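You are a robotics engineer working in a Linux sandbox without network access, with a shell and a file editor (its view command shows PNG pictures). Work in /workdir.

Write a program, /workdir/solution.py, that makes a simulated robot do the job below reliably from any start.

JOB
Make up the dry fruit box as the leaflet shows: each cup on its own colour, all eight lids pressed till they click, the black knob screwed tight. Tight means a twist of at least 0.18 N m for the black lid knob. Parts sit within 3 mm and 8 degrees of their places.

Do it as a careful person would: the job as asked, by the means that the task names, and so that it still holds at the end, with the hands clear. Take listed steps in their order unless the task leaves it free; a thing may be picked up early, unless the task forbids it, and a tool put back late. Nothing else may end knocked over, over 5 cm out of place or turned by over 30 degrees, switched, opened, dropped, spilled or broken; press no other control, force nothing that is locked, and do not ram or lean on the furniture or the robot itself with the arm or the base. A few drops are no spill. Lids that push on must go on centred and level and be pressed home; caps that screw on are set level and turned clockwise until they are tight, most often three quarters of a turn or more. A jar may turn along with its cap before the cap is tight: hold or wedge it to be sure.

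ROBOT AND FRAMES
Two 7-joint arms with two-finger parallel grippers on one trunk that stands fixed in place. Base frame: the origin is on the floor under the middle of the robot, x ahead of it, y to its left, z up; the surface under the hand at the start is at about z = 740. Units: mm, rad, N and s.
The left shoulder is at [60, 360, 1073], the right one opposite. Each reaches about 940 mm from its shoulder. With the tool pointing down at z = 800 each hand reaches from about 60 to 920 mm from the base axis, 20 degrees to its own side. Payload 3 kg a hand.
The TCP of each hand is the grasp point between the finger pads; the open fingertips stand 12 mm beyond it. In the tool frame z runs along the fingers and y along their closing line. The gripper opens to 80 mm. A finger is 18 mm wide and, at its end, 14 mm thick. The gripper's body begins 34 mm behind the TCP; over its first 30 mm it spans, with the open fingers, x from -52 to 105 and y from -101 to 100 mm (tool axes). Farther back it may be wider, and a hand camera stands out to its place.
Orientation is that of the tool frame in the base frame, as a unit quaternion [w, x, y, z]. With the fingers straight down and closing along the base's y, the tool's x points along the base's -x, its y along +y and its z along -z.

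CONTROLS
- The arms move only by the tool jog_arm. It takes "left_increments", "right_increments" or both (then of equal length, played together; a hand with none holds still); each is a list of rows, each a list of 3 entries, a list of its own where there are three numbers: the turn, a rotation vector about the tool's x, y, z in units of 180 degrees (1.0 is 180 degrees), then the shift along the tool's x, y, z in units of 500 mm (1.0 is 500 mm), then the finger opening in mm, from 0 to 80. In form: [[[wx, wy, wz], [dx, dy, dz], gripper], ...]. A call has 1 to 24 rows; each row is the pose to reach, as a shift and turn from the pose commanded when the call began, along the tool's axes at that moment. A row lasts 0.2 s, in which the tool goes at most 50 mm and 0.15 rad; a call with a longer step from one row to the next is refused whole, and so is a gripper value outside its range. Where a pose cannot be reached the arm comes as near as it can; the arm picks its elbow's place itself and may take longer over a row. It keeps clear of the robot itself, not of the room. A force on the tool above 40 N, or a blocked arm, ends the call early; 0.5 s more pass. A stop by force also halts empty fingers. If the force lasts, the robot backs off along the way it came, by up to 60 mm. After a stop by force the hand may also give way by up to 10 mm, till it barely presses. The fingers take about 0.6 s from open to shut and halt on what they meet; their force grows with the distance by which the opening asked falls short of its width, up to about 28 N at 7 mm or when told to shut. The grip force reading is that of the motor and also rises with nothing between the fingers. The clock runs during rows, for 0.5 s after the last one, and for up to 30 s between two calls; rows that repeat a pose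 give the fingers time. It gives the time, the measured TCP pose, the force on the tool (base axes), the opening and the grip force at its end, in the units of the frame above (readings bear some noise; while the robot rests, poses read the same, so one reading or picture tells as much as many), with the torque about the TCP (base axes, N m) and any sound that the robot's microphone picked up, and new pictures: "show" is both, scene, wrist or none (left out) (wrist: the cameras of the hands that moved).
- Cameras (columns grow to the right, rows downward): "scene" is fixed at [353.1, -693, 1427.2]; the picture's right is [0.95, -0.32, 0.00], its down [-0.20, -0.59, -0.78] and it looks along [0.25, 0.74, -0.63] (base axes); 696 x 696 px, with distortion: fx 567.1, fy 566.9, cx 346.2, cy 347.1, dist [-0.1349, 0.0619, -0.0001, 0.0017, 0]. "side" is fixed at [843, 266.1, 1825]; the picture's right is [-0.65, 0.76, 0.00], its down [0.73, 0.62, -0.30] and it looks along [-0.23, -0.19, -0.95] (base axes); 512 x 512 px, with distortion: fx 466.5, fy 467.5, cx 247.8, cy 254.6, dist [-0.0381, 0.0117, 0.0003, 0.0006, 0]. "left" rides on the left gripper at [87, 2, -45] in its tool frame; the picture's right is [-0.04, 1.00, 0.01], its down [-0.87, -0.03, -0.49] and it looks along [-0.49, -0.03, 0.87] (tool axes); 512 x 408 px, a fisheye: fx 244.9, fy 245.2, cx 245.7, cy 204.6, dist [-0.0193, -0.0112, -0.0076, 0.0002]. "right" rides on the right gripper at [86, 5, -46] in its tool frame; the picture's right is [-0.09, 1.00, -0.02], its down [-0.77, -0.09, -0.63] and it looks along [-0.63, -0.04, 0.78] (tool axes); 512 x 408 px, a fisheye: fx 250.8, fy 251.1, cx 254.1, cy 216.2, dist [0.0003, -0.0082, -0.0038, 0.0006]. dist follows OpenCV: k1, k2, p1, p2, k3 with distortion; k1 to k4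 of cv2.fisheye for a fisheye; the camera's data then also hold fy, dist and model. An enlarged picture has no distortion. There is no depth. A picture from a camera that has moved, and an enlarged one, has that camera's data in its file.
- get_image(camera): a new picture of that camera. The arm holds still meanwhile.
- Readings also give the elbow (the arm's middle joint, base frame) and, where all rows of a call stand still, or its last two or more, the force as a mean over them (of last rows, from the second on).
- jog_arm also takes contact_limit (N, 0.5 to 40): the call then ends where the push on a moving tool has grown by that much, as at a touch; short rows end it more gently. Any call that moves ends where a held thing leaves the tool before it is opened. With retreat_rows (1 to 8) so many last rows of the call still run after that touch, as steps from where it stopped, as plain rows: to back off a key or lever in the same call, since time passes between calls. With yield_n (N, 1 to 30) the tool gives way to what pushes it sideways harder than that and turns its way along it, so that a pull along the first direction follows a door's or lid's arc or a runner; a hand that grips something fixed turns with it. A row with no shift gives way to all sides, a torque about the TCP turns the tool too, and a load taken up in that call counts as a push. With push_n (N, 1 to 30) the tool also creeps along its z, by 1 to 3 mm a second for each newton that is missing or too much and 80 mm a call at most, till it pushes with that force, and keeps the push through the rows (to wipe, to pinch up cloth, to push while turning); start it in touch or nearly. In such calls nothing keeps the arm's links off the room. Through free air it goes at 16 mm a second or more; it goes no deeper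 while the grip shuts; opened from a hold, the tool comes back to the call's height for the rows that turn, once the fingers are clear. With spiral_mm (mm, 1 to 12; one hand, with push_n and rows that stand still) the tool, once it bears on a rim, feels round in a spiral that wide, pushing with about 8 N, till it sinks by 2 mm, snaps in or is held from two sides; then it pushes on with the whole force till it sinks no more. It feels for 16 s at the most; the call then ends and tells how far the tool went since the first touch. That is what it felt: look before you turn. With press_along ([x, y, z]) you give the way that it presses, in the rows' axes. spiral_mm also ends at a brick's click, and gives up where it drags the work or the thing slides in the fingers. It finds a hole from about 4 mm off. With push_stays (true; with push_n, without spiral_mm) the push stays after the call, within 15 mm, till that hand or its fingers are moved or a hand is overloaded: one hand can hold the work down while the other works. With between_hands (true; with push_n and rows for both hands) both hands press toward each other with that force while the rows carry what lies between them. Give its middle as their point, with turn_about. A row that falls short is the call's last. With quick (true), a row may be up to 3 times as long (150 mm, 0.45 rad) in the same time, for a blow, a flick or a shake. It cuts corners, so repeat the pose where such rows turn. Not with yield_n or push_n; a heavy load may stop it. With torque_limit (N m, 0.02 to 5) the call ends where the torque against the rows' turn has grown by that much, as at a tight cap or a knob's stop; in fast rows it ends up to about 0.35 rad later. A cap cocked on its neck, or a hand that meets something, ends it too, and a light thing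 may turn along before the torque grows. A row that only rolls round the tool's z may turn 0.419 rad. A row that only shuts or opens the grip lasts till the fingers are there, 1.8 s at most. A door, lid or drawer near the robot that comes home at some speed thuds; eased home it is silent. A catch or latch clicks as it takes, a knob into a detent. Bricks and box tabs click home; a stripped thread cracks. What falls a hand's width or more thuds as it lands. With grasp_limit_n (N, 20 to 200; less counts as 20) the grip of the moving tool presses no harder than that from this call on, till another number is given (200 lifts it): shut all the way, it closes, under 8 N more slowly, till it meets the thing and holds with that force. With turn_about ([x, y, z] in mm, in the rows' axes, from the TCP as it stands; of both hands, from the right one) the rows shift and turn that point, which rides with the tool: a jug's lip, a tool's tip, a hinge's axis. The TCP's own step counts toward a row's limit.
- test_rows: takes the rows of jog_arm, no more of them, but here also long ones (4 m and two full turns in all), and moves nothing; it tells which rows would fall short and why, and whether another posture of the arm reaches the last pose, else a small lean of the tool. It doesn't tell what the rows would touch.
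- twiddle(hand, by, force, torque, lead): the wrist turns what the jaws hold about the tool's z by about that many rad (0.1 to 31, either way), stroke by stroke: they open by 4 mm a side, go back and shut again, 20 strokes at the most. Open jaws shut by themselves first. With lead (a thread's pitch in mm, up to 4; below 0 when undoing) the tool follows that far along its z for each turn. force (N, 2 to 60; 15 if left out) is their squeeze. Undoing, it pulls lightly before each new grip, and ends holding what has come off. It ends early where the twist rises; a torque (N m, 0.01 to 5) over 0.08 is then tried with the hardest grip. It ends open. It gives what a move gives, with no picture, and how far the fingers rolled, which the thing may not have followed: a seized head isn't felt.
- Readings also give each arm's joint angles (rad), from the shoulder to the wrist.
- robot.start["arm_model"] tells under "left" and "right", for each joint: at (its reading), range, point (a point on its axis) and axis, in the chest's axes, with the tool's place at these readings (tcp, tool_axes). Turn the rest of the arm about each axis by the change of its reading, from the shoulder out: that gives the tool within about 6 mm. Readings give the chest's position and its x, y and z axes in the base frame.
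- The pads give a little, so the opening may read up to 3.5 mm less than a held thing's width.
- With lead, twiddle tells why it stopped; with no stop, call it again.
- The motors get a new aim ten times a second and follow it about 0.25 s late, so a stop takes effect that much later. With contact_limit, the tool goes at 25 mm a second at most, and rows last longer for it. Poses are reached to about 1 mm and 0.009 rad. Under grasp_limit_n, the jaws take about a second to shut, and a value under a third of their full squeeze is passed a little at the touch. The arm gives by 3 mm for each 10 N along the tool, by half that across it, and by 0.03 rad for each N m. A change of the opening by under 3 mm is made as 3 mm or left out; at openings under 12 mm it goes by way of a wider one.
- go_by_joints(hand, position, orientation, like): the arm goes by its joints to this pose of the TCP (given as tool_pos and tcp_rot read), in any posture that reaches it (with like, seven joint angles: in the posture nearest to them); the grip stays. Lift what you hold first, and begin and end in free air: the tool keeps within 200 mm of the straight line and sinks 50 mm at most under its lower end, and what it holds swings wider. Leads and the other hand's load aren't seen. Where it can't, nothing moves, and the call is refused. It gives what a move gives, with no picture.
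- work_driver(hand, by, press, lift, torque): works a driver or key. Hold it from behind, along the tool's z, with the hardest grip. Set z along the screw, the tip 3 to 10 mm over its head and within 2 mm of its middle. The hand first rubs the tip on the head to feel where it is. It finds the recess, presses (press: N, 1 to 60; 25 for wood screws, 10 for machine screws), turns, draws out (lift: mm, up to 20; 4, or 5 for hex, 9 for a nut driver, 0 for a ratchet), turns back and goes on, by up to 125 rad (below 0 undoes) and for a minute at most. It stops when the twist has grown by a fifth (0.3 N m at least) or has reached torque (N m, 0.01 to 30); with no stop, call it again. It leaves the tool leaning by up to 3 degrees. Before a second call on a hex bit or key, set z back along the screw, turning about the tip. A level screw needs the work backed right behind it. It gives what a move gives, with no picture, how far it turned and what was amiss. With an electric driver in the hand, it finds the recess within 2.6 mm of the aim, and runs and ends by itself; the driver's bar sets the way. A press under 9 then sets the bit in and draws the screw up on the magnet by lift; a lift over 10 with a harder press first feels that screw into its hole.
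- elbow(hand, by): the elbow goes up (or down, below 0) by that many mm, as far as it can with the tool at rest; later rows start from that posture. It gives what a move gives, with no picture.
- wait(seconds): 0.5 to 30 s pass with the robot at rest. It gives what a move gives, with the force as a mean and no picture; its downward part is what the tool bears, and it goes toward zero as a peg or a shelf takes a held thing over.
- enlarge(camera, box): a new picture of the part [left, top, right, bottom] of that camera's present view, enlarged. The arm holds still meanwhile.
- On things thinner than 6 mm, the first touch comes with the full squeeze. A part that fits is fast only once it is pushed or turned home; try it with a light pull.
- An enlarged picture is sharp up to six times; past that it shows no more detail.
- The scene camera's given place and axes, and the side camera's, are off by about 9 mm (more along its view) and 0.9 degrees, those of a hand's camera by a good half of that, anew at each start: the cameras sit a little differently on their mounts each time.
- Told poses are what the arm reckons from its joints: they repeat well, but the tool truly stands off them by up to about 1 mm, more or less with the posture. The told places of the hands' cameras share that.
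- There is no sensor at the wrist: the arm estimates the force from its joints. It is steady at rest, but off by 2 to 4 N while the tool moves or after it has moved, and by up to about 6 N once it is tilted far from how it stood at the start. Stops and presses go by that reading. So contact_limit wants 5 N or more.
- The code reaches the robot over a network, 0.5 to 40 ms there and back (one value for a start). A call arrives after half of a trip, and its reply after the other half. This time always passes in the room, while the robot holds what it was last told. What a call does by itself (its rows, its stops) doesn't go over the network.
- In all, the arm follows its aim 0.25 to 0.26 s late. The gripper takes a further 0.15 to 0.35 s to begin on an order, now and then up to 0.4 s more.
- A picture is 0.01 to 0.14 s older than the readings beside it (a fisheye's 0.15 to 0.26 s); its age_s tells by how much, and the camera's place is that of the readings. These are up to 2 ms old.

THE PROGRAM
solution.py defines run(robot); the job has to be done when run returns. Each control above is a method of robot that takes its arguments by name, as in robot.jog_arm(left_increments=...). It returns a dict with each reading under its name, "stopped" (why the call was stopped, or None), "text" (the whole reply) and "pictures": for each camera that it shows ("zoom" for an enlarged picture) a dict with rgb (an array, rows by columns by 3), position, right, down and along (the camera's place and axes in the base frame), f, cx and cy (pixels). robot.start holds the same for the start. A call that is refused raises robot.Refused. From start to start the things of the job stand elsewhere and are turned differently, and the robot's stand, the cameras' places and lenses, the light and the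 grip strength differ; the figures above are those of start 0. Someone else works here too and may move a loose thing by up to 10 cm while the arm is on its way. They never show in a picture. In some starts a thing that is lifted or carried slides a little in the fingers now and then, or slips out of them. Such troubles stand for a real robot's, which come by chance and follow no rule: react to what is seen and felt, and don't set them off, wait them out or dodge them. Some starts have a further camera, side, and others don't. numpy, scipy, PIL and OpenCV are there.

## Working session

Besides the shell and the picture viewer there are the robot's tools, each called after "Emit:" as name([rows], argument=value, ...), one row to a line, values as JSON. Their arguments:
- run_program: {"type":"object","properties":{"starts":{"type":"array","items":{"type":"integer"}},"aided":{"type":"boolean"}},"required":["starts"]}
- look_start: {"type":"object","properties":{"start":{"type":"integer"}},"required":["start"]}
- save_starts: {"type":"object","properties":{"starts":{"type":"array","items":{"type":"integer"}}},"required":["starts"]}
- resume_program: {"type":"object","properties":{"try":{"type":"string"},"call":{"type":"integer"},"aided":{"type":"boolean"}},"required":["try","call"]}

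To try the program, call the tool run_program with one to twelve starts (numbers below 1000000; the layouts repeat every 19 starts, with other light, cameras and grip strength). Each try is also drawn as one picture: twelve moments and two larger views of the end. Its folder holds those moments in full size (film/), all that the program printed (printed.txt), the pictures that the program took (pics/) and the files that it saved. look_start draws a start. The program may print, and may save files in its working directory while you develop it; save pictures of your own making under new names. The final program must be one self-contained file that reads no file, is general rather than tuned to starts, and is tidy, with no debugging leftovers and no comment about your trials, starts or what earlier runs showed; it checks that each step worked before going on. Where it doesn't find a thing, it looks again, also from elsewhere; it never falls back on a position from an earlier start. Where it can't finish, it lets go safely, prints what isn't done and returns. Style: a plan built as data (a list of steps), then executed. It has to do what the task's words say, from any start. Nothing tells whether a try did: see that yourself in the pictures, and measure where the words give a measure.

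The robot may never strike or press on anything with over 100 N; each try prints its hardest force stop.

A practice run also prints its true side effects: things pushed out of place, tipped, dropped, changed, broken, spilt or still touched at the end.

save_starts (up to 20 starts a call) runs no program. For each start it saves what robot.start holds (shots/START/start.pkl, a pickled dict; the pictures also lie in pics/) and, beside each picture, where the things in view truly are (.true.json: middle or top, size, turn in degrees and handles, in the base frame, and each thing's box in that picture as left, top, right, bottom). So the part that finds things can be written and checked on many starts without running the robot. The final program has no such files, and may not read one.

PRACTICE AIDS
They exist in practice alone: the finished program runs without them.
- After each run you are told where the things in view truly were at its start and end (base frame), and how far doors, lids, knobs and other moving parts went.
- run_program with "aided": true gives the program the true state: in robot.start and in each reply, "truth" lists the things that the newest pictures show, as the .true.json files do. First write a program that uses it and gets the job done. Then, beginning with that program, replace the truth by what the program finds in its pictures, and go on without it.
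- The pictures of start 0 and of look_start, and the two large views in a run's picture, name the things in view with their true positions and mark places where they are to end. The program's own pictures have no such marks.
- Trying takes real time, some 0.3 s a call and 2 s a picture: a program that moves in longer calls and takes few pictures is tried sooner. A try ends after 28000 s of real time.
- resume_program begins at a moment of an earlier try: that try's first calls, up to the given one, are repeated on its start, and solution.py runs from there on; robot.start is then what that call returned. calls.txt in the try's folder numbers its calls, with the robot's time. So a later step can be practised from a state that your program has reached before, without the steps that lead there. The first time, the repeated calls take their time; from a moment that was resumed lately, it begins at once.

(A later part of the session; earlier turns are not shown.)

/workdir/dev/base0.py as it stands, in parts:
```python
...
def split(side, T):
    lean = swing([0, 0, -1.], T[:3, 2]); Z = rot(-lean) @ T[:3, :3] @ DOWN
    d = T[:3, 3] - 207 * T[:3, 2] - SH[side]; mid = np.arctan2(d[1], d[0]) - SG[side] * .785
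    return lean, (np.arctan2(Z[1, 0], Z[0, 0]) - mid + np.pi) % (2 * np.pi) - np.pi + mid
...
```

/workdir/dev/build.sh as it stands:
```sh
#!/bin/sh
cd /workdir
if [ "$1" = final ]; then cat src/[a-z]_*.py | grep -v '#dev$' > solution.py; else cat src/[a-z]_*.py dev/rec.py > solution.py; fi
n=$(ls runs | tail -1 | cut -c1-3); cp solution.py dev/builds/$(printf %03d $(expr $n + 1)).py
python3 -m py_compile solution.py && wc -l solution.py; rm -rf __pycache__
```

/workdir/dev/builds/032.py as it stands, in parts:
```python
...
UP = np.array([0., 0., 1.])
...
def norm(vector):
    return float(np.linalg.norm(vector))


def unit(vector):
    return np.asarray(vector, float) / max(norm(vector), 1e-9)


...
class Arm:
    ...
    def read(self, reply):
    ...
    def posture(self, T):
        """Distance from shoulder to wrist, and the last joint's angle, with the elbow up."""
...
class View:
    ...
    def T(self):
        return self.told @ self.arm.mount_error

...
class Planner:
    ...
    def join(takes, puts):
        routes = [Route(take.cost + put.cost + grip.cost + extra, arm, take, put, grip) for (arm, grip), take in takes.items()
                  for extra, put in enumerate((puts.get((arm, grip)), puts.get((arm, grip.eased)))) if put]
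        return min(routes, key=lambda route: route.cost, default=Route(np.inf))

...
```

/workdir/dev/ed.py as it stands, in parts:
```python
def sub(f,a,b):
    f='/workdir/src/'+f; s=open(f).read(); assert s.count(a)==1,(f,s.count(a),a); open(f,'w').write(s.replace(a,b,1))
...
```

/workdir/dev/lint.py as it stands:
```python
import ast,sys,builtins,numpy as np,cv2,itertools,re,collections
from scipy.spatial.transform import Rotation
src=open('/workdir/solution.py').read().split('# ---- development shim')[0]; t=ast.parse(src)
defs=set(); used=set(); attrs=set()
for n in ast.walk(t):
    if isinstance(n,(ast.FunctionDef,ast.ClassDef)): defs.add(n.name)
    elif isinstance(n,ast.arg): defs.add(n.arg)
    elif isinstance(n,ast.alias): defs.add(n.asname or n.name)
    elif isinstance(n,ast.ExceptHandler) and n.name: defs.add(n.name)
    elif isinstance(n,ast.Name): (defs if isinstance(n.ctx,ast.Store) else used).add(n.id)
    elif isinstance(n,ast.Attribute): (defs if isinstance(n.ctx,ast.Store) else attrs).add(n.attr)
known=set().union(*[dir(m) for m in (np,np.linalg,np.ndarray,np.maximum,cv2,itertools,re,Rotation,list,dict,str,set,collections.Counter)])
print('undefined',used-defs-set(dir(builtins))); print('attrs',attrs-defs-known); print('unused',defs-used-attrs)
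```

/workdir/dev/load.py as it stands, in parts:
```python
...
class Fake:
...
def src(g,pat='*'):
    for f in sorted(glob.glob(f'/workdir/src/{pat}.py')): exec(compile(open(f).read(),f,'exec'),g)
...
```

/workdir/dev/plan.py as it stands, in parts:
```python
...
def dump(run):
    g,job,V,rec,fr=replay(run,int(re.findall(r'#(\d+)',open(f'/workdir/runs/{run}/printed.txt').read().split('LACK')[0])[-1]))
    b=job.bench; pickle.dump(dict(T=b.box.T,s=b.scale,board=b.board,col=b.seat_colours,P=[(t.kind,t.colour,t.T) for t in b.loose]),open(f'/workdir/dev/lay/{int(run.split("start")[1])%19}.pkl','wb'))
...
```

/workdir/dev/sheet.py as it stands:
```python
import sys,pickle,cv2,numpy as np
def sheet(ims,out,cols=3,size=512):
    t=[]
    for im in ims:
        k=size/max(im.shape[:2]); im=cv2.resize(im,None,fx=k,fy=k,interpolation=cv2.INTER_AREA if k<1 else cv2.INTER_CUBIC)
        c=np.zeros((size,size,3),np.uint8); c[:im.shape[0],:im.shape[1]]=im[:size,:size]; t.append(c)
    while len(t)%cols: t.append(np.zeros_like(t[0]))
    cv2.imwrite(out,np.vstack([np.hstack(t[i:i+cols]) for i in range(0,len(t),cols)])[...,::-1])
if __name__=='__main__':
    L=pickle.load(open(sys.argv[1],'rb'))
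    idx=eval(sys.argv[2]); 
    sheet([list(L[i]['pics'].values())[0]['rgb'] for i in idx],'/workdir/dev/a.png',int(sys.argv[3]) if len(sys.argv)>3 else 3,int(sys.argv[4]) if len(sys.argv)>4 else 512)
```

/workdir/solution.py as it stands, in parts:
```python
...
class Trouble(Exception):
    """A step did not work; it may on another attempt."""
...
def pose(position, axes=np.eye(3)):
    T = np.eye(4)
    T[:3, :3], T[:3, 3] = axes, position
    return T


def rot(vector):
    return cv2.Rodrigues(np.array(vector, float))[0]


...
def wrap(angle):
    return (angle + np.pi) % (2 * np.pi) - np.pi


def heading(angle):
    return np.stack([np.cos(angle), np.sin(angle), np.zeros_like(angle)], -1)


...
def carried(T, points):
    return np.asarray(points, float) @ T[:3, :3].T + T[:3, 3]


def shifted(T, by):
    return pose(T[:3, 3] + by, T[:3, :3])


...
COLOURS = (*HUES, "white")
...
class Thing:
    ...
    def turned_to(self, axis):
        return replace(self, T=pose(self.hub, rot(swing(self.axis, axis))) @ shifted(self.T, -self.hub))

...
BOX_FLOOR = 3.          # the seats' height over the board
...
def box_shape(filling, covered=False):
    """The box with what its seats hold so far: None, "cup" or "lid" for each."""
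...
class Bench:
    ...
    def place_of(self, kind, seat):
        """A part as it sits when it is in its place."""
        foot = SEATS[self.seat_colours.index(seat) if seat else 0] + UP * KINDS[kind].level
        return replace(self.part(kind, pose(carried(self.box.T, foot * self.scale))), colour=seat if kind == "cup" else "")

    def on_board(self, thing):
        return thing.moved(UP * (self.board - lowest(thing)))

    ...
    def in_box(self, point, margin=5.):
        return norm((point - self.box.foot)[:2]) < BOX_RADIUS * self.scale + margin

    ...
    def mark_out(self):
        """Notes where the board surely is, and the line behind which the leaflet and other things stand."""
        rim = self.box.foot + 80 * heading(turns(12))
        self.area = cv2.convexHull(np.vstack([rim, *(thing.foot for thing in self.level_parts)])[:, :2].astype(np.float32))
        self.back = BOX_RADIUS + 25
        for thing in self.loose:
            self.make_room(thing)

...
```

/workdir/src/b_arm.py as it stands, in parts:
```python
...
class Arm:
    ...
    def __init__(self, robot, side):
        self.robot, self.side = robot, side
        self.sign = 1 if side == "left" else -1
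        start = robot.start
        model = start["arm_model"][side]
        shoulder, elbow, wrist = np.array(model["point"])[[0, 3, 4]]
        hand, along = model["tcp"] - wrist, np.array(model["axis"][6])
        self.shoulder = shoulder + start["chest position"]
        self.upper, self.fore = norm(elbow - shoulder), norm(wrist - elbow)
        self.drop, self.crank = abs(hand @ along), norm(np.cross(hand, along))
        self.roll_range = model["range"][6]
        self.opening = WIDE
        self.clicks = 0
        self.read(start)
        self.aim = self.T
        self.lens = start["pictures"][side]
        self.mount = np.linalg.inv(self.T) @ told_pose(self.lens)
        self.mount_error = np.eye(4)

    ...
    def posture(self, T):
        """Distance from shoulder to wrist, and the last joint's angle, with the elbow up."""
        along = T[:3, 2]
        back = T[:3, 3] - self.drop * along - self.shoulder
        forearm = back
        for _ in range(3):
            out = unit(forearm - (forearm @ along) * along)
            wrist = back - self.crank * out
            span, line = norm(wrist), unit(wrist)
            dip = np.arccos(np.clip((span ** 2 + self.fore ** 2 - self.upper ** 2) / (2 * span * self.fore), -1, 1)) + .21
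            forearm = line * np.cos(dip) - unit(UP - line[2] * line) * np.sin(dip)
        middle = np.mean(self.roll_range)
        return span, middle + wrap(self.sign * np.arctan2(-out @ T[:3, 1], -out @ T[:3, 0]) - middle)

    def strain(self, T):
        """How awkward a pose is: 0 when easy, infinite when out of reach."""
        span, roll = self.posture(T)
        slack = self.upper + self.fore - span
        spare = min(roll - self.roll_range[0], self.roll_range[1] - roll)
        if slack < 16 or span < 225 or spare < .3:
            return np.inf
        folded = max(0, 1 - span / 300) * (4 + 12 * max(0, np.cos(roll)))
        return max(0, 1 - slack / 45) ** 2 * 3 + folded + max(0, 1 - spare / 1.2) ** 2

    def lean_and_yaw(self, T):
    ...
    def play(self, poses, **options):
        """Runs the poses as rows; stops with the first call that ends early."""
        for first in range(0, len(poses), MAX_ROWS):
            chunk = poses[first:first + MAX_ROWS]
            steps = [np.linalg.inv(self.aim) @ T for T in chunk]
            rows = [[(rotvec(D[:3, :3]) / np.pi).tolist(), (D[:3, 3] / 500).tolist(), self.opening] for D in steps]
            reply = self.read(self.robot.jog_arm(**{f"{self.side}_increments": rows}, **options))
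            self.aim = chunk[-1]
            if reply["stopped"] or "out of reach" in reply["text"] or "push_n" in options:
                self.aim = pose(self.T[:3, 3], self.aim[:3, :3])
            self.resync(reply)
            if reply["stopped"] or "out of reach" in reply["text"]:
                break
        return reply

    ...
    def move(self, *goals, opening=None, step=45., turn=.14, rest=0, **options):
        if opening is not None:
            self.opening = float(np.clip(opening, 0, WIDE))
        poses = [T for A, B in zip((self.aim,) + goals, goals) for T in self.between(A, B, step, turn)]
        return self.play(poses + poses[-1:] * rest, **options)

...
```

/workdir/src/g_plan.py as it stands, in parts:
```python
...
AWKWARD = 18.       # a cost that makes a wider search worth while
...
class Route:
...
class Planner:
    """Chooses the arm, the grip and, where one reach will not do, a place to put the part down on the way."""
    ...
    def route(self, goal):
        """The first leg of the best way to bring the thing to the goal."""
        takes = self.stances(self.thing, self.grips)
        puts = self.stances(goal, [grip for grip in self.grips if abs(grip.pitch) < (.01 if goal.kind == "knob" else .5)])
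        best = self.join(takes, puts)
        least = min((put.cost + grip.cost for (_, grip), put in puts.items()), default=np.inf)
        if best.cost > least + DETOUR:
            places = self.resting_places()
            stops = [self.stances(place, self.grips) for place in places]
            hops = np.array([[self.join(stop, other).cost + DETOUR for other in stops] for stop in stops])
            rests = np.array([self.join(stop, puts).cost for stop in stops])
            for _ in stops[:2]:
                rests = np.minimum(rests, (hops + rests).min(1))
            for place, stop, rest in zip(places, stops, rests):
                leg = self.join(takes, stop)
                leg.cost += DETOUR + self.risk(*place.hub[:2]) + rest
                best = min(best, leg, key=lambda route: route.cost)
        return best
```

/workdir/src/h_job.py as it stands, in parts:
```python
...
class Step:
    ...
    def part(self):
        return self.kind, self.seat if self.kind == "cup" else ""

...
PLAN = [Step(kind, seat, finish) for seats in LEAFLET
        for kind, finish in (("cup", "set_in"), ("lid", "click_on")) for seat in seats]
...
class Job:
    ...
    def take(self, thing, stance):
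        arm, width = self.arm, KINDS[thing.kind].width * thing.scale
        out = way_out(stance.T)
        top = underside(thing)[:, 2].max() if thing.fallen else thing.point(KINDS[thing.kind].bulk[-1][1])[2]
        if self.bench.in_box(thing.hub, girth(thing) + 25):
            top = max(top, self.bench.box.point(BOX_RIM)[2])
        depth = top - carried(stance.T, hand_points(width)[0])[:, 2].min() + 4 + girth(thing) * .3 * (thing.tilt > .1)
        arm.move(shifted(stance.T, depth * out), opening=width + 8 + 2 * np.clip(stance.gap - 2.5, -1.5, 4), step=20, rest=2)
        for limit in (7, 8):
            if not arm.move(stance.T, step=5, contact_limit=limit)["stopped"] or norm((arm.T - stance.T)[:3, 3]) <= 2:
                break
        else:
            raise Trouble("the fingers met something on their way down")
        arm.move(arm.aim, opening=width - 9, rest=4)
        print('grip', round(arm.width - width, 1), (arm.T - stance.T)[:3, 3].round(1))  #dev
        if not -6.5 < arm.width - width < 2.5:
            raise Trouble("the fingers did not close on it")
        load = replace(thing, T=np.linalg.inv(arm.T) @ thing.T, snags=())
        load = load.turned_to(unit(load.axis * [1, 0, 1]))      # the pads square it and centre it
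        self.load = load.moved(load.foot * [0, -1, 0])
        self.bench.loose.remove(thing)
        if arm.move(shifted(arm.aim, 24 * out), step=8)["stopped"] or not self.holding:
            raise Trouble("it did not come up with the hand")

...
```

```bash
cd /workdir; grep -H "^The box\|^Stopped" runs/032_*/printed.txt runs/028_*/printed.txt runs/029_*/printed.txt | cut -c6-; sed -n '/^STEP knob/,$p' runs/032_start30026/printed.txt | grep -v "enlarge\|^$\|ex cup\|ex lid\|ex co\|^TROUBLE" | sed -e 's/F \[[^]]*\] Tz [-0-9.]*//' -e 's/out of reach, approached as far as the arm can: row [0-9]*//' | sed -n '18,90p' | cut -c1-190
```

```text
032_start30004/printed.txt:The box is made up.
032_start30007/printed.txt:The box is made up.
032_start30026/printed.txt:Stopped: knob failed 9 times. Not done: knob.
032_start30045/printed.txt:Stopped: knob failed 9 times. Not done: knob.
028_start2006/printed.txt:The box is made up.
028_start2012/printed.txt:The box is made up.
028_start2013/printed.txt:The box is made up.
028_start2017/printed.txt:The box is made up.
028_start30007/printed.txt:Stopped: the knob is not to be seen. Not done: knob.
028_start30012/printed.txt:The box is made up.
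028_start30017/printed.txt:The box is made up.
028_start30018/printed.txt:The box is made up.
029_start2006/printed.txt:The box is made up.
029_start2017/printed.txt:The box is made up.
lower [0.5 0.1 6.1]
  #462 706.4 r [522.3, -315.5, 777.7]  w 30.1 39.3 {'contact_limit': 6} 
lower [-0.2  0.1 -1.9]
  #463 708.3 r [522.4, -315.5, 777.7]  w 40.0 0.0  
  #464 709.7 r [522.0, -316.2, 838.9]  w 40.0 0.0  
  #465 710.8 r [521.9, -316.1, 839.0]  w 80.0 0.2  
route right 11.9 [ 536. -316.  775.] gaps 89.0 86.0 1.5707963267948966 0 0
  #466 716.9 r [514.5, -316.0, 841.9]  w 80.0 0.2  
    ex knob  [ 546.6 -316.4  761.4] 57 0.95 [38. 34. 36.] True True True
route right 2.3 final gaps 94.7 17.6 0 0 0
  #468 722.8 r [522.4, -316.9, 854.7]  w 80.0 0.1  
  #469 724.1 r [523.2, -316.2, 853.2]  w 80.0 0.0  ['right hand  (row 4: joint 2, 7 at its end (1 is at the shoulder); short by 2.0 mm and 0.087 rad)']
knob: the right hand did not get to where it was sent: out of reach
  #470 725.5 r [523.2, -316.2, 853.2]  w 80.0 0.1  
  #471 726.6 r [519.1, -329.6, 890.1]  w 80.0 0.1  
route right 8.3 final gaps 94.7 17.6 0 0 0
  #472 735.1 r [519.0, -328.4, 890.3]  w 80.0 0.1  ['right hand  (row 2: joint 2, 7 at its end (1 is at the shoulder); short by 10.0 mm and 0.105 rad)']
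knob: the right hand did not get to where it was sent: out of reach
  #473 736.4 r [519.1, -329.1, 890.3]  w 80.0 0.0  
  #474 737.5 r [514.2, -342.2, 927.6]  w 80.0 0.0  
route right 14.3 final gaps 94.7 17.6 0 0 0
  #475 746.0 r [514.0, -341.3, 927.6]  w 80.0 0.1  ['right hand  (row 2: joint 2, 7 at its end (1 is at the shoulder); short by 19.0 mm and 0.105 rad)']
knob: the right hand did not get to where it was sent: out of reach
  #476 747.4 r [514.0, -341.3, 927.6]  w 80.0 0.0  
  #477 752.7 r [512.2, -348.8, 947.1]  w 80.0 0.0  
  #478 757.4 r [509.9, -355.2, 964.8]  w 80.0 0.0  
route right 20.2 [ 516. -316.  759.] gaps 96.3 88.7 -0.25 0 0
  #479 767.8 r [523.3, -310.8, 837.4]  w 80.0 0.0  
    ex knob  [ 545.1 -318.2  763.8] 67 0.99 [37. 35. 33.] True True True
route right 20.7 [ 516. -316.  759.] gaps 93.3 98.0 -0.42 0 0
  #481 780.9 r [523.0, -316.6, 851.6]  w 80.0 0.0  
  #482 785.2 r [522.4, -316.1, 851.1]  w 80.0 0.0  ['right hand  (row 19: joint 2, 7 at its end (1 is at the shoulder); short by 1.0 mm and 0.105 rad)']
knob: the right hand did not get to where it was sent: out of reach
  #483 786.5 r [522.4, -316.0, 851.1]  w 80.0 0.1  
  #484 791.8 r [521.0, -322.1, 871.9]  w 80.0 0.0  
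  #485 796.6 r [519.1, -327.2, 890.4]  w 80.0 0.0  
route right 23.8 [ 516. -316.  759.] gaps 97.7 98.0 -0.42 0 0
  #486 809.5 r [519.2, -322.3, 875.4]  w 80.0 0.1  
  #487 814.8 r [518.9, -320.2, 875.5]  w 80.0 0.1  ['right hand  (row 24: joint 2, 7 at its end (1 is at the shoulder); short by 2.0 mm and 0.07 rad)']
knob: the right hand did not get to where it was sent: out of reach
  #488 816.1 r [518.6, -320.1, 875.1]  w 80.0 0.0  
  #489 821.5 r [517.1, -326.4, 895.7]  w 80.0 0.0  
  #490 826.2 r [515.1, -331.6, 913.4]  w 80.0 0.1  
route right 28.6 [ 516. -316.  759.] gaps 93.3 98.0 -0.42 0 0
  #491 839.4 r [516.0, -331.3, 907.9]  w 80.0 0.1  
  #492 844.5 r [515.7, -330.6, 907.7]  w 80.0 0.1  ['right hand  (row 23: joint 2, 7 at its end (1 is at the shoulder); short by 1.0 mm and 0.105 rad)']
knob: the right hand did not get to where it was sent: out of reach
  #493 845.9 r [515.8, -330.5, 907.8]  w 80.0 0.1  
  #494 847.1 r [512.4, -339.4, 946.1]  w 80.0 0.1  
  #495 851.1 r [456.5, -349.0, 964.6]  w 80.0 0.0  
    mouth 0.02 0.42
    ex knob  [ 548.  -315.3  761.6] 67 0.96 [45. 42. 44.] True True True
route right 5.2 [ 516. -316.  759.] gaps 92.3 88.7 -0.25 0 0
  #498 862.4 r [525.1, -315.0, 834.7]  w 80.0 0.0  
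    ex knob  [ 545.8 -317.2  764.2] 68 0.95 [46. 44. 45.] True True True
  #500 864.3 r [523.8, -316.6, 823.1]  w 48.0 0.1  ['right hand  (row 2: joint 5 at its end (1 is at the shoulder); short by 10.0 mm and 0.017 rad)']
  #501 865.2 r [524.1, -316.0, 819.4]  w 48.0 0.0 {'contact_limit': 7} ['right hand  (row 2: joint 5 at its end (1 is at the shoulder); short by 6.0 mm and 0.0 rad)']
  #502 867.1 r [524.1, -316.0, 819.4]  w 22.9 0.1  
grip -8.8 [ 1.4  1.4 44.6]
knob: the fingers did not close on it
  #503 868.4 r [524.1, -316.0, 819.4]  w 22.9 0.0  
  #504 869.5 r [524.4, -316.4, 858.8]  w 22.9 0.0  
route right 11.3 [ 516. -316.  759.] gaps 95.1 88.7 -0.25 0 0
  #505 879.2 r [522.4, -317.3, 836.3]  w 80.0 0.0  
    ex knob  [ 545.8 -317.   763.7] 69 0.9 [37. 34. 37.] True True True
  #507 881.0 r [522.4, -317.4, 820.0]  w 48.0 0.0  ['right hand  (row 2: joint 5 at its end (1 is at the shoulder); short by 8.0 mm and 0.0 rad)']
  #508 882.0 r [522.6, -317.0, 816.6]  w 48.0 0.1 {'contact_limit': 7} ['right hand  (row 2: joint 5 at its end (1 is at the shoulder); short by 6.0 mm and 0.0 rad)']
  #509 883.9 r [522.5, -317.1, 816.6]  w 22.9 0.0  
grip -8.8 [-0.2  0.1 42.4]
knob: the fingers did not close on it
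  #510 885.2 r [522.5, -317.1, 816.6]  w 22.9 0.1  
  #511 886.3 r [522.3, -316.9, 856.9]  w 22.9 0.1  
route right 17.1 [ 516. -316.  759.] gaps 92.7 81.1 0.8 0 0
```

```bash
cd /workdir; cat > dev/j1.py <<'EOF'
import sys,pickle,numpy as np
sys.path.insert(0,'/workdir/dev')
from load import *
g={}; src(g,'[ab]_*')
run,lo,hi,side=sys.argv[1],int(sys.argv[2]),int(sys.argv[3]),sys.argv[4]
with open(f'/workdir/runs/{run}/rec.pkl','rb') as f:
    for i in range(hi+1):
        n,kw,r=pickle.load(f)
        if i==0:
            a=g['Arm'](Fake([(n,kw,r)]),side)
            if len(sys.argv)>5: print({k:np.round(v,2).tolist() for k,v in r['arm_model'][side].items()})
        if i>=lo and isinstance(r,dict) and 't' in r and side+'_increments' in kw:
            a.read(r); print(i,a.T[:3,3].round(),'z',a.T[:3,2],'q',np.array(r[side+'_joint angles']),'model roll %.2f'%a.posture(a.T)[1])
EOF
python3 dev/j1.py 032_start30026 458 502 right m | awk 'NR==1 || NR%2==0'
```

```text
Traceback (most recent call last):
  File "/workdir/dev/j1.py", line 10, in <module>
    a=g['Arm'](Fake([(n,kw,r)]),side)
  File "/workdir/src/b_arm.py", line 39, in __init__
    self.mount = np.linalg.inv(self.T) @ told_pose(self.lens)
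                                         ^^^^^^^^^
NameError: name 'told_pose' is not defined
```

```bash
cd /workdir; sed -i 's/\[ab\]_/[abc]_/' dev/j1.py; python3 dev/j1.py 032_start30026 464 502 right m | awk 'NR<=7 || NR%3==0'
```

```text
Traceback (most recent call last):
  File "/workdir/dev/j1.py", line 11, in <module>
    if len(sys.argv)>5: print({k:np.round(v,2).tolist() for k,v in r['arm_model'][side].items()})
                                 ~~~~~~~~^^^^^
numpy._core._exceptions._UFuncOutputCastingError: Cannot cast ufunc 'multiply' output from dtype('float64') to dtype('bool') with casting rule 'same_kind'
```

```bash
cd /workdir; sed -i 's/np.round(v,2)/np.round(np.array(v,float),2)/' dev/j1.py; python3 dev/j1.py 032_start30026 464 502 right m | awk 'NR<=7 || NR%3==0'
```

```text
{'at': [-0.07, -0.37, -0.0, 2.45, -0.0, 1.06, -0.07], 'range': [[-2.86, 2.86], [-1.73, 1.73], [-2.86, 2.86], [0.1, 3.04], [-2.86, 2.86], [-0.58, 3.12], [-3.65, 2.08]], 'point': [[60.0, -360.0, 0.0], [60.0, -360.0, 0.0], [-55.0, -351.8, 294.2], [21.6, -357.6, 324.3], [396.3, -385.9, 210.1], [396.3, -385.9, 210.1], [484.2, -392.4, 103.3]], 'axis': [[0.0, 0.0, 1.0], [0.07, 1.0, 0.0], [-0.36, 0.03, 0.93], [0.08, 1.0, 0.0], [0.87, -0.07, -0.49], [0.07, 1.0, 0.0], [0.0, 0.0, -1.0]], 'slides': [0.0, 0.0, 0.0, 0.0, 0.0, 0.0, 0.0], 'tcp': [484.3, -392.4, 3.3], 'tool_axes': [[-1.0, 0.0, -0.0], [0.0, 1.0, 0.0], [0.0, 0.0, -1.0]]}
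464 [ 522. -316.  839.] z [-0.81  0.   -0.58] q [-2.31 -1.    2.21  1.69  0.57  1.85 -0.4 ] model roll 0.05
465 [ 522. -316.  839.] z [-0.82  0.   -0.58] q [-2.31 -1.    2.21  1.69  0.57  1.85 -0.4 ] model roll 0.05
466 [ 514. -316.  842.] z [ 0.25  0.   -0.97] q [-1.75 -0.5   2.06  2.55  1.32  0.35 -0.85] model roll -0.30
468 [ 522. -317.  855.] z [ 0.72  0.03 -0.69] q [-1.25 -1.45  1.88  2.68  2.56  0.88 -3.53] model roll 0.73
469 [ 523. -316.  853.] z [ 0.77  0.02 -0.64] q [-1.12 -1.72  1.97  2.71  2.7   0.96 -3.65] model roll 0.42
470 [ 523. -316.  853.] z [ 0.77  0.02 -0.64] q [-1.12 -1.72  1.97  2.71  2.7   0.96 -3.65] model roll 0.42
472 [ 519. -328.  890.] z [ 0.77  0.02 -0.64] q [-1.12 -1.72  1.88  2.77  2.61  1.03 -3.64] model roll 0.43
475 [ 514. -341.  928.] z [ 0.77  0.02 -0.64] q [-1.13 -1.73  1.77  2.83  2.5   1.11 -3.63] model roll 0.45
478 [ 510. -355.  965.] z [ 0.77  0.02 -0.64] q [-0.68 -0.22  0.78  2.6   2.83  0.18  0.96] model roll 0.55
482 [ 522. -316.  851.] z [ 0.65  0.06 -0.76] q [-1.18 -1.72  1.88  2.71  2.49  1.15 -3.65] model roll 0.48
485 [ 519. -327.  890.] z [ 0.65  0.06 -0.76] q [-1.76 -0.25  1.96  2.51  2.65  0.2   1.21] model roll 0.56
488 [ 519. -320.  875.] z [ 0.65  0.05 -0.76] q [-1.17 -1.72  1.82  2.74  2.42  1.17 -3.65] model roll 0.40
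491 [ 516. -331.  908.] z [ 0.65  0.04 -0.76] q [-1.25 -1.29  1.66  2.73  2.23  0.91 -0.8 ] model roll -2.73
494 [ 512. -339.  946.] z [ 0.65  0.03 -0.76] q [-1.21 -1.73  1.59  2.8   2.21  1.28 -3.64] model roll -2.74
500 [ 524. -317.  823.] z [ 0.8   0.01 -0.6 ] q [-1.4   0.93  1.18  2.65 -2.85  0.83 -1.1 ] model roll -0.06
```

```bash
cd /workdir; cat > dev/j2.py <<'EOF'
import sys,pickle,numpy as np
sys.path.insert(0,'/workdir/dev')
from load import *
g={}; src(g,'[abc]_*'); globals().update({k:g[k] for k in 'unit norm UP'.split()})
def bend(self,T):
    along = T[:3, 2]; back = T[:3, 3] - self.drop * along - self.shoulder; forearm = back
    for _ in range(3):
        out = unit(forearm - (forearm @ along) * along)
        wrist = back - self.crank * out
        span, line = norm(wrist), unit(wrist)
        dip = np.arccos(np.clip((span ** 2 + self.fore ** 2 - self.upper ** 2) / (2 * span * self.fore), -1, 1)) + .21
        under=-unit(UP - line[2] * line)
        forearm = line * np.cos(dip) + under * np.sin(dip)
    return along@(under*np.cos(dip)-line*np.sin(dip))
R=[]
for p in sorted(glob.glob('runs/0*/rec.pkl')):
    if int(p[5:8])<14: continue
    with open(p,'rb') as f:
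        i=-1
        while True:
            i+=1
            try: n,kw,r=pickle.load(f)
            except Exception: break
            if i==0:
                try: A={s:g['Arm'](Fake([(n,kw,r)]),s) for s in('left','right')}
                except Exception: break
                continue
            if n=='jog_arm' and isinstance(r,dict):
                s='left' if 'left_increments' in kw else 'right'; a=A[s]; a.read(r)
                R.append((p[5:-8],i,s,a.T,np.array(r[s+'_joint angles']),bend(a,a.T),a.posture(a.T),'out of reach' in r['text'],"robot's body" in r['text'],r[s+'_elbow'],a.squeeze))
pickle.dump(R,open('/tmp/j2.pkl','wb'))
b=np.array([r[5] for r in R]); q=np.array([r[4] for r in R]); oor=np.array([r[7] and not r[8] for r in R]); err=np.array([abs(r[6][1]-r[4][6]) for r in R])
E=(-1,-.2,0,.1,.2,.3,.4,.5,.7,1.1)
for lo,hi in zip(E,E[1:]):
    m=(b>=lo)&(b<hi)
    if m.any(): print(lo,hi,'n',m.sum(),'runs',len({R[i][0] for i in np.where(m)[0]}),'limit',oor[m].sum(),'|q5|',np.percentile(abs(q[m,4]),[50,90,100]),'q6',np.percentile(q[m,5],[0,50]),'rollerr',np.percentile(err[m],[50,90,100]))
import collections
print(collections.Counter(R[i][0] for i in np.where(oor)[0])); print(collections.Counter(R[i][0] for i in np.where(abs(q[:,4])>2)[0]))
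print(collections.Counter(R[i][0] for i in np.where(b<.3)[0] if R[i][10]>8))
EOF
time python3 dev/j2.py
```

```text
-1 -0.2 n 102 runs 11 limit 13 |q5| [2.16 2.86 2.87] q6 [-0.59  0.69] rollerr [0.88 3.86 4.26]
-0.2 0 n 159 runs 26 limit 9 |q5| [1.53 2.21 2.83] q6 [-0.58  0.17] rollerr [0.98 1.87 4.36]
0 0.1 n 115 runs 42 limit 0 |q5| [1.15 1.61 1.83] q6 [0.02 0.26] rollerr [0.73 1.11 1.49]
0.1 0.2 n 415 runs 63 limit 0 |q5| [0.97 1.49 2.01] q6 [0.06 0.32] rollerr [0.66 0.97 1.2 ]
0.2 0.3 n 786 runs 69 limit 0 |q5| [1.06 1.48 2.11] q6 [0.2  0.51] rollerr [0.65 0.9  1.29]
0.3 0.4 n 1122 runs 72 limit 0 |q5| [0.95 1.39 2.  ] q6 [0.3  0.61] rollerr [0.58 0.86 1.2 ]
0.4 0.5 n 1986 runs 72 limit 0 |q5| [0.89 1.31 1.58] q6 [0.42 0.7 ] rollerr [0.54 0.77 1.21]
0.5 0.7 n 6690 runs 72 limit 0 |q5| [0.85 1.23 1.63] q6 [0.53 0.87] rollerr [0.46 0.66 1.15]
0.7 1.1 n 9635 runs 72 limit 1 |q5| [0.76 1.15 1.61] q6 [0.78 1.15] rollerr [0.36 0.52 0.99]
Counter({'032_start30026': 11, '032_start30045': 11, '028_start30007': 1})
Counter({'032_start30026': 42, '032_start30045': 12, '016_start36': 10, '023_start125': 8, '028_start30007': 8, '025_start139': 7, '025_start150': 7, '023_start126': 1})
Counter({'020_start120': 21, '032_start30007': 21, '025_start139': 19, '019_start112': 18, '023_start131': 18, '028_start2012': 17, '028_start30018': 16, '020_start117': 15, '023_start124': 15, '025_start150': 15, '028_start30007': 15, '016_start36': 14, '023_start127': 14, '029_start2017': 14, '017_start13': 13, '019_start101': 13, '019_start98': 13, '025_start136': 13, '016_start15': 12, '017_start29': 12, '028_start2017': 12, '023_start126': 11, '023_start129': 11, '028_start2013': 11, '032_start30004': 11, '016_start10': 10, '017_start14': 10, '019_start107': 10, '025_start149': 10, '025_start151':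 10, '017_start18': 9, '017_start25': 9, '023_start122': 9, '023_start128': 9, '032_start30026': 9, '032_start30045': 9, '016_start16': 8, '016_start8': 8, '023_start125': 8, '023_start130': 8, '028_start30017': 8, '016_start6': 7, '025_start134': 7, '029_start2006': 7, '015_start0': 6, '015_start2': 6, '017_start12': 6, '017_start7': 6, '020_start114': 6, '020_start115': 6, '020_start121': 6, '023_start132': 6, '025_start133': 6, '025_start135': 6, '025_start140': 6, '028_start2006': 6, '028_start30012': 6, '025_start145': 5, '015_start5': 4, '025_start137': 4, '025_start138': 4, '015_start17': 3, '017_start11': 3, '020_start118': 3, '017_start9': 2, '020_start119': 2, '023_start123': 2})
real	0m12.909s
user	0m4.397s
sys	0m1.790s
```

```bash
cd /workdir; python3 - <<'EOF'
import pickle,numpy as np,re,collections
R=pickle.load(open('/tmp/j2.pkl','rb'))
steps={}
def step(run,i):
    if run not in steps:
        cur='prep';d={}
        for l in open(f'runs/{run}/printed.txt'):
            if l.startswith('STEP'): cur=l[5:].strip()
            m=re.match(r'  #(\d+)',l)
            if m: d[int(m[1])]=cur
        steps[run]=d
    return steps[run].get(i,'?')
G=collections.defaultdict(list)
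for r in R:
    if r[5]<.05 and int(r[0][:3])>=19: G[(int(r[0][9:])%19,r[0][9:],re.sub('of the | cup','',step(r[0],r[1])),r[2][0])].append(r)
print('; '.join('L%d %s %s %s %.2f%s'%(*k,min(r[5] for r in v),'*' if any(r[10]>8 for r in v) else '') for k,v in sorted(G.items())))
print([(r[0][9:],round(float(r[5]),2),int(r[6][0]),round(float(r[6][1]),1),r[4].round(1).tolist()) for r in R if r[8]][-6:])
P=[r for r in R if abs(r[3][2,3]-1100)<5 and abs(r[3][0,3]-330)<5]
for s in('left','right'): print(np.percentile([r[4] for r in P if r[2]==s],[0,10,50,90,100],axis=0).round(1).tolist())
EOF
```

```text
L3 117 blue l 0.04*; L3 136 blue l 0.03*; L3 2017 blue l 0.03*; L3 2017 knob r 0.04; L3 30004 blue l 0.03*; L3 98 blue l 0.04*; L4 118 prep l -0.11; L4 118 yellow l -0.04*; L4 137 yellow l -0.03*; L6 101 knob r -0.18; L6 120 knob l -0.00*; L6 120 knob r -0.19*; L6 120 prep l 0.04; L6 139 knob l -0.10*; L6 139 knob r -0.23*; L6 139 prep r -0.12; L6 30007 knob l -0.48*; L6 30007 knob r -0.27*; L6 30026 knob r -0.60*; L6 30045 knob r -0.59*; L8 122 collar r -0.07*; L10 124 lid yellow l 0.00*; L11 125 prep r 0.02; L11 125 yellow l -0.37*; L11 2006 white r -0.04*; L11 30012 prep r 0.04; L11 30012 white r -0.04*; L12 126 collar r -0.18; L12 145 blue l -0.05*; L13 127 lid green l -0.04*; L16 30017 prep r 0.02; L17 112 lid green l -0.28*; L17 112 lid yellow l -0.19*; L17 131 lid blue l -0.20*; L17 131 lid green l -0.28*; L17 150 lid green l -0.27*; L17 150 lid yellow l -0.20*; L17 2012 lid blue l -0.24*; L17 2012 lid green l -0.28*; L17 30018 collar r -0.02; L17 30018 lid blue l -0.18*; L17 30018 lid green l -0.27*; L17 30018 prep r 0.03; L18 132 prep l 0.05
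[('151', 0.55, 209, -0.1, [-2.9, 0.7, 1.8, 3.0, -0.7, 0.7, 0.7]), ('2013', 0.65, 231, -0.5, [-2.5, 0.8, 1.7, 2.9, -0.9, 1.1, 0.2]), ('2017', 0.41, 241, -1.5, [-2.3, 1.5, 1.6, 2.8, -1.5, 1.5, -0.6]), ('2017', 0.52, 242, -1.4, [-2.3, 1.3, 1.7, 2.8, -1.3, 1.3, -0.5]), ('2017', 0.3, 242, -2.6, [-2.2, 0.5, 1.6, 2.9, -1.0, 0.5, -1.9]), ('30004', 0.53, 241, -1.4, [-2.3, 1.3, 1.8, 2.8, -1.3, 1.3, -0.5])]
[[-2.6, -1.1, -0.6, 2.5, -0.9, 1.2, -1.2], [-2.6, -0.9, -0.1, 2.6, -0.9, 1.2, -1.0], [-1.4, -0.7, 0.6, 2.6, -0.2, 1.4, -0.4], [-0.5, 1.4, 2.3, 2.7, 0.4, 1.8, 0.3], [0.1, 1.5, 2.3, 2.7, 0.7, 1.9, 0.4]]
[[-2.6, -1.4, -0.7, 2.6, -0.9, 1.2, -1.5], [-2.6, -0.9, -0.4, 2.6, -0.8, 1.2, -1.0], [-0.9, -0.8, 0.3, 2.7, -0.0, 1.3, -0.6], [-0.2, 1.2, 2.3, 2.7, 0.4, 1.6, 0.2], [0.2, 1.5, 2.3, 2.7, 0.9, 1.9, 0.4]]
```

```bash
cd /workdir/dev; python3 - <<'EOF'
from ed import *
f='b_arm.py'
sub(f,'''"""Distance from shoulder to wrist, and the last joint's angle, with the elbow up."""''','''"""With the elbow up: the span from shoulder to wrist, the last joint's angle, and the wrist's downward bend."""''')
sub(f,"""            forearm = line * np.cos(dip) - unit(UP - line[2] * line) * np.sin(dip)
""","""            under = unit(line[2] * line - UP)
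            forearm = line * np.cos(dip) + under * np.sin(dip)
""")
sub(f,"""        return span, middle + wrap(self.sign * np.arctan2(-out @ T[:3, 1], -out @ T[:3, 0]) - middle)
""","""        roll = middle + wrap(self.sign * np.arctan2(-out @ T[:3, 1], -out @ T[:3, 0]) - middle)
        return span, roll, along @ (under * np.cos(dip) - line * np.sin(dip))
""")
sub(f,"        span, roll = self.posture(T)\n","        span, roll, bend = self.posture(T)\n")
sub(f,"""(4 + 12 * max(0, np.cos(roll)))
        return max(0, 1 - slack / 45) ** 2 * 3 + folded + max(0, 1 - spare / 1.2) ** 2
""","""(4 + 12 * max(0, np.cos(roll))) + (max(0, 260 - span) / 16) ** 2
        overbent = (max(0, .1 - bend) / .12) ** 2
        missed = sum(norm((T - miss)[:3, 3]) < 80 and norm((T - miss)[:3, :3].ravel()) < .6 for miss in self.misses)
        return max(0, 1 - slack / 45) ** 2 * 3 + folded + overbent + max(0, 1 - spare / 1.2) ** 2 + 10 * missed
""")
sub(f,"        self.clicks = 0\n","        self.clicks = 0\n        self.misses = []    # poses that it was sent to and did not reach\n")
sub(f,"""            if reply["stopped"] or "out of reach" in reply["text"] or "push_n" in options:
""","""            missed = "out of reach" in reply["text"]
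            self.misses += poses[-1:] * missed
            if reply["stopped"] or missed or "push_n" in options:
""")
sub(f,"""            if reply["stopped"] or "out of reach" in reply["text"]:
""","""            if reply["stopped"] or missed:
""")
f='g_plan.py'
sub(f,"        best = self.join(takes, puts)\n","        best = Route(np.inf) if self.thing.fallen else self.join(takes, puts)\n")
f='h_job.py'
sub(f,"""            if not arm.move(stance.T, step=5, contact_limit=limit)["stopped"] or norm((arm.T - stance.T)[:3, 3]) <= 2:
                break
        else:
            raise Trouble("the fingers met something on their way down")""","""            touched = arm.move(stance.T, step=5, contact_limit=limit)["stopped"]
            if norm((arm.T - stance.T)[:3, 3]) <= (2 if touched else 5):
                break
        else:
            raise Trouble("the fingers " + ("met something on their way down" if touched else "did not reach it"))""")
EOF
cd ..; grep -n "def fallen" -A4 src/*.py; grep -n "def norm" -A3 src/*.py; grep -n "posture(" src/*.py | cut -c1-60; dev/build.sh final; python3 dev/lint.py; cat > dev/p1.py <<'EOF'
# Offline: the chain of legs for a fallen knob at many places, with the box closed.
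import sys,pickle,time
sys.path.insert(0,'/workdir'); sys.path.insert(0,'/workdir/dev')
from solution import *
from load import Fake
rng=np.random.default_rng(0)
for run,box,yaw,sc in (('032_start30026',[577,-98,762],-.24,.95),('028_start2012',[745,-132,755],-.32,1.08),('028_start2017',[578,115,748],.11,1.07),('028_start2006',[720,-22,750],-.12,1.02)):
    rec=[pickle.load(open(f'/workdir/runs/{run}/rec.pkl','rb'))]
    job=Job(Fake(rec)); b=job.bench
    b.seat_colours=list(COLOURS); b.box=Thing("box",box_shape([None]*7),pose(box,rot(UP*yaw)),sc); b.frame=b.box.T; b.board=box[2]-BOX_FLOOR*sc
    for l in open(f'/workdir/runs/{run}/printed.txt'):
        m=re.match(r'FOUND (\w+) (\w*) \[(.*?)\] (\d+)',l)
        if m and int(m[4])==0: b.loose.append(b.part(m[1],pose([float(x) for x in m[3].split()])))
    b.mark_out(); b.loose=[]; b.done=[(s.kind,s.seat) for s in PLAN[:-1]]
    goal=b.place_of('knob',''); out=[]
    for k in range(9):
        while True:
            p=carried(b.frame,[rng.uniform(-170,90),rng.uniform(-400,380),0])
            if not b.in_box(p,45): break
        tilt=(1.17,np.pi/2,np.pi)[k%3]
        t=b.on_board(b.part('knob',pose(p)).turned_to(UP*np.cos(tilt)+heading(rng.uniform(0,7))*np.sin(tilt))); s=[]
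        for _ in range(6):
            b.loose=[t]; r=Planner(b,t).route(goal)
            if r.cost>AWKWARD: r=Planner(b,t,True).route(goal)
            if r.cost==np.inf: s.append((99,-9)); break
            s.append((r.cost,min(r.arm.posture(shifted(T,UP*h))[2] for T in(r.take.T,r.put.T) for h in(0,62))))
            if r.put.thing is goal: break
            t=r.put.thing
            if t.fallen and rng.random()<.7: t=b.on_board(t.turned_to(unit(t.axis*np.sin(1.17)+UP*np.cos(1.17))))
        out.append('%d:%d/%.0f/%.2f'%(np.degrees(tilt),len(s),s[0][0],min(x[1] for x in s)))
    print(run,*out,flush=True)
EOF
time python3 dev/p1.py
```

```text
src/d_fit.py:81:    def fallen(self):
src/d_fit.py-82-        return self.tilt > .7
src/d_fit.py-83-
src/d_fit.py-84-    @property
src/d_fit.py-85-    def hub(self):
src/a_geometry.py:44:def norm(vector):
src/a_geometry.py-45-    return float(np.linalg.norm(vector))
src/a_geometry.py-46-
src/a_geometry.py-47-
src/b_arm.py:53:    def posture(self, T):
src/b_arm.py:71:        span, roll, bend = self.posture(T)
src/b_arm.py:86:        near = np.arctan2(y, x) + self.sign 
src/f_bench.py:161:                goal = min(poses, key=lam
src/f_bench.py:236:        for T in sorted((poses[i] for i i
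1645 solution.py
undefined set()
attrs {'jog_arm', 'enlarge', 'get_image', 'Refused'}
unused {'set_in', 'screw_on', '_', 'run', '__init__', 'click_on', 'slip_on', '__str__'}
032_start30026 67:2/9/0.22 90:2/9/0.32 180:3/17/0.11 67:2/6/0.28 90:2/9/0.23 180:3/17/0.15 67:2/6/0.18 90:1/99/-9.00 180:3/17/0.13
028_start2012 67:2/10/0.20 90:2/8/0.41 180:3/16/0.15 67:2/7/0.37 90:3/14/0.15 180:3/16/0.15 67:2/7/0.12 90:2/8/0.28 180:1/99/-9.00
028_start2017 67:2/7/-0.01 90:1/99/-9.00 180:3/15/0.10 67:2/5/0.46 90:3/11/0.40 180:3/15/0.10 67:2/6/0.57 90:2/7/0.49 180:3/15/0.10
028_start2006 67:2/7/0.43 90:2/8/0.54 180:3/17/0.17 67:2/7/0.14 90:2/7/0.16 180:3/17/0.12 67:2/6/0.39 90:2/9/0.05 180:3/17/0.04
real	2m35.861s
user	2m35.969s
sys	0m0.052s
```

```bash
cd /workdir; dev/build.sh; cat > dev/sum.sh <<'EOF'
#!/bin/sh
for d in /workdir/runs/$1_*; do echo "== ${d##*start}: $(grep -h '^The box\|^Stopped\|^Traceback\|^knob: twist' $d/printed.txt | tr '\n' ' ')"; grep "^[a-z][a-z ]*: " $d/printed.txt | grep -v twist | sed 's/did not get to where it was sent//; s/; the commanded.*//' | cut -c1-130; done
EOF
chmod +x dev/sum.sh
```

```text
1702 solution.py
```

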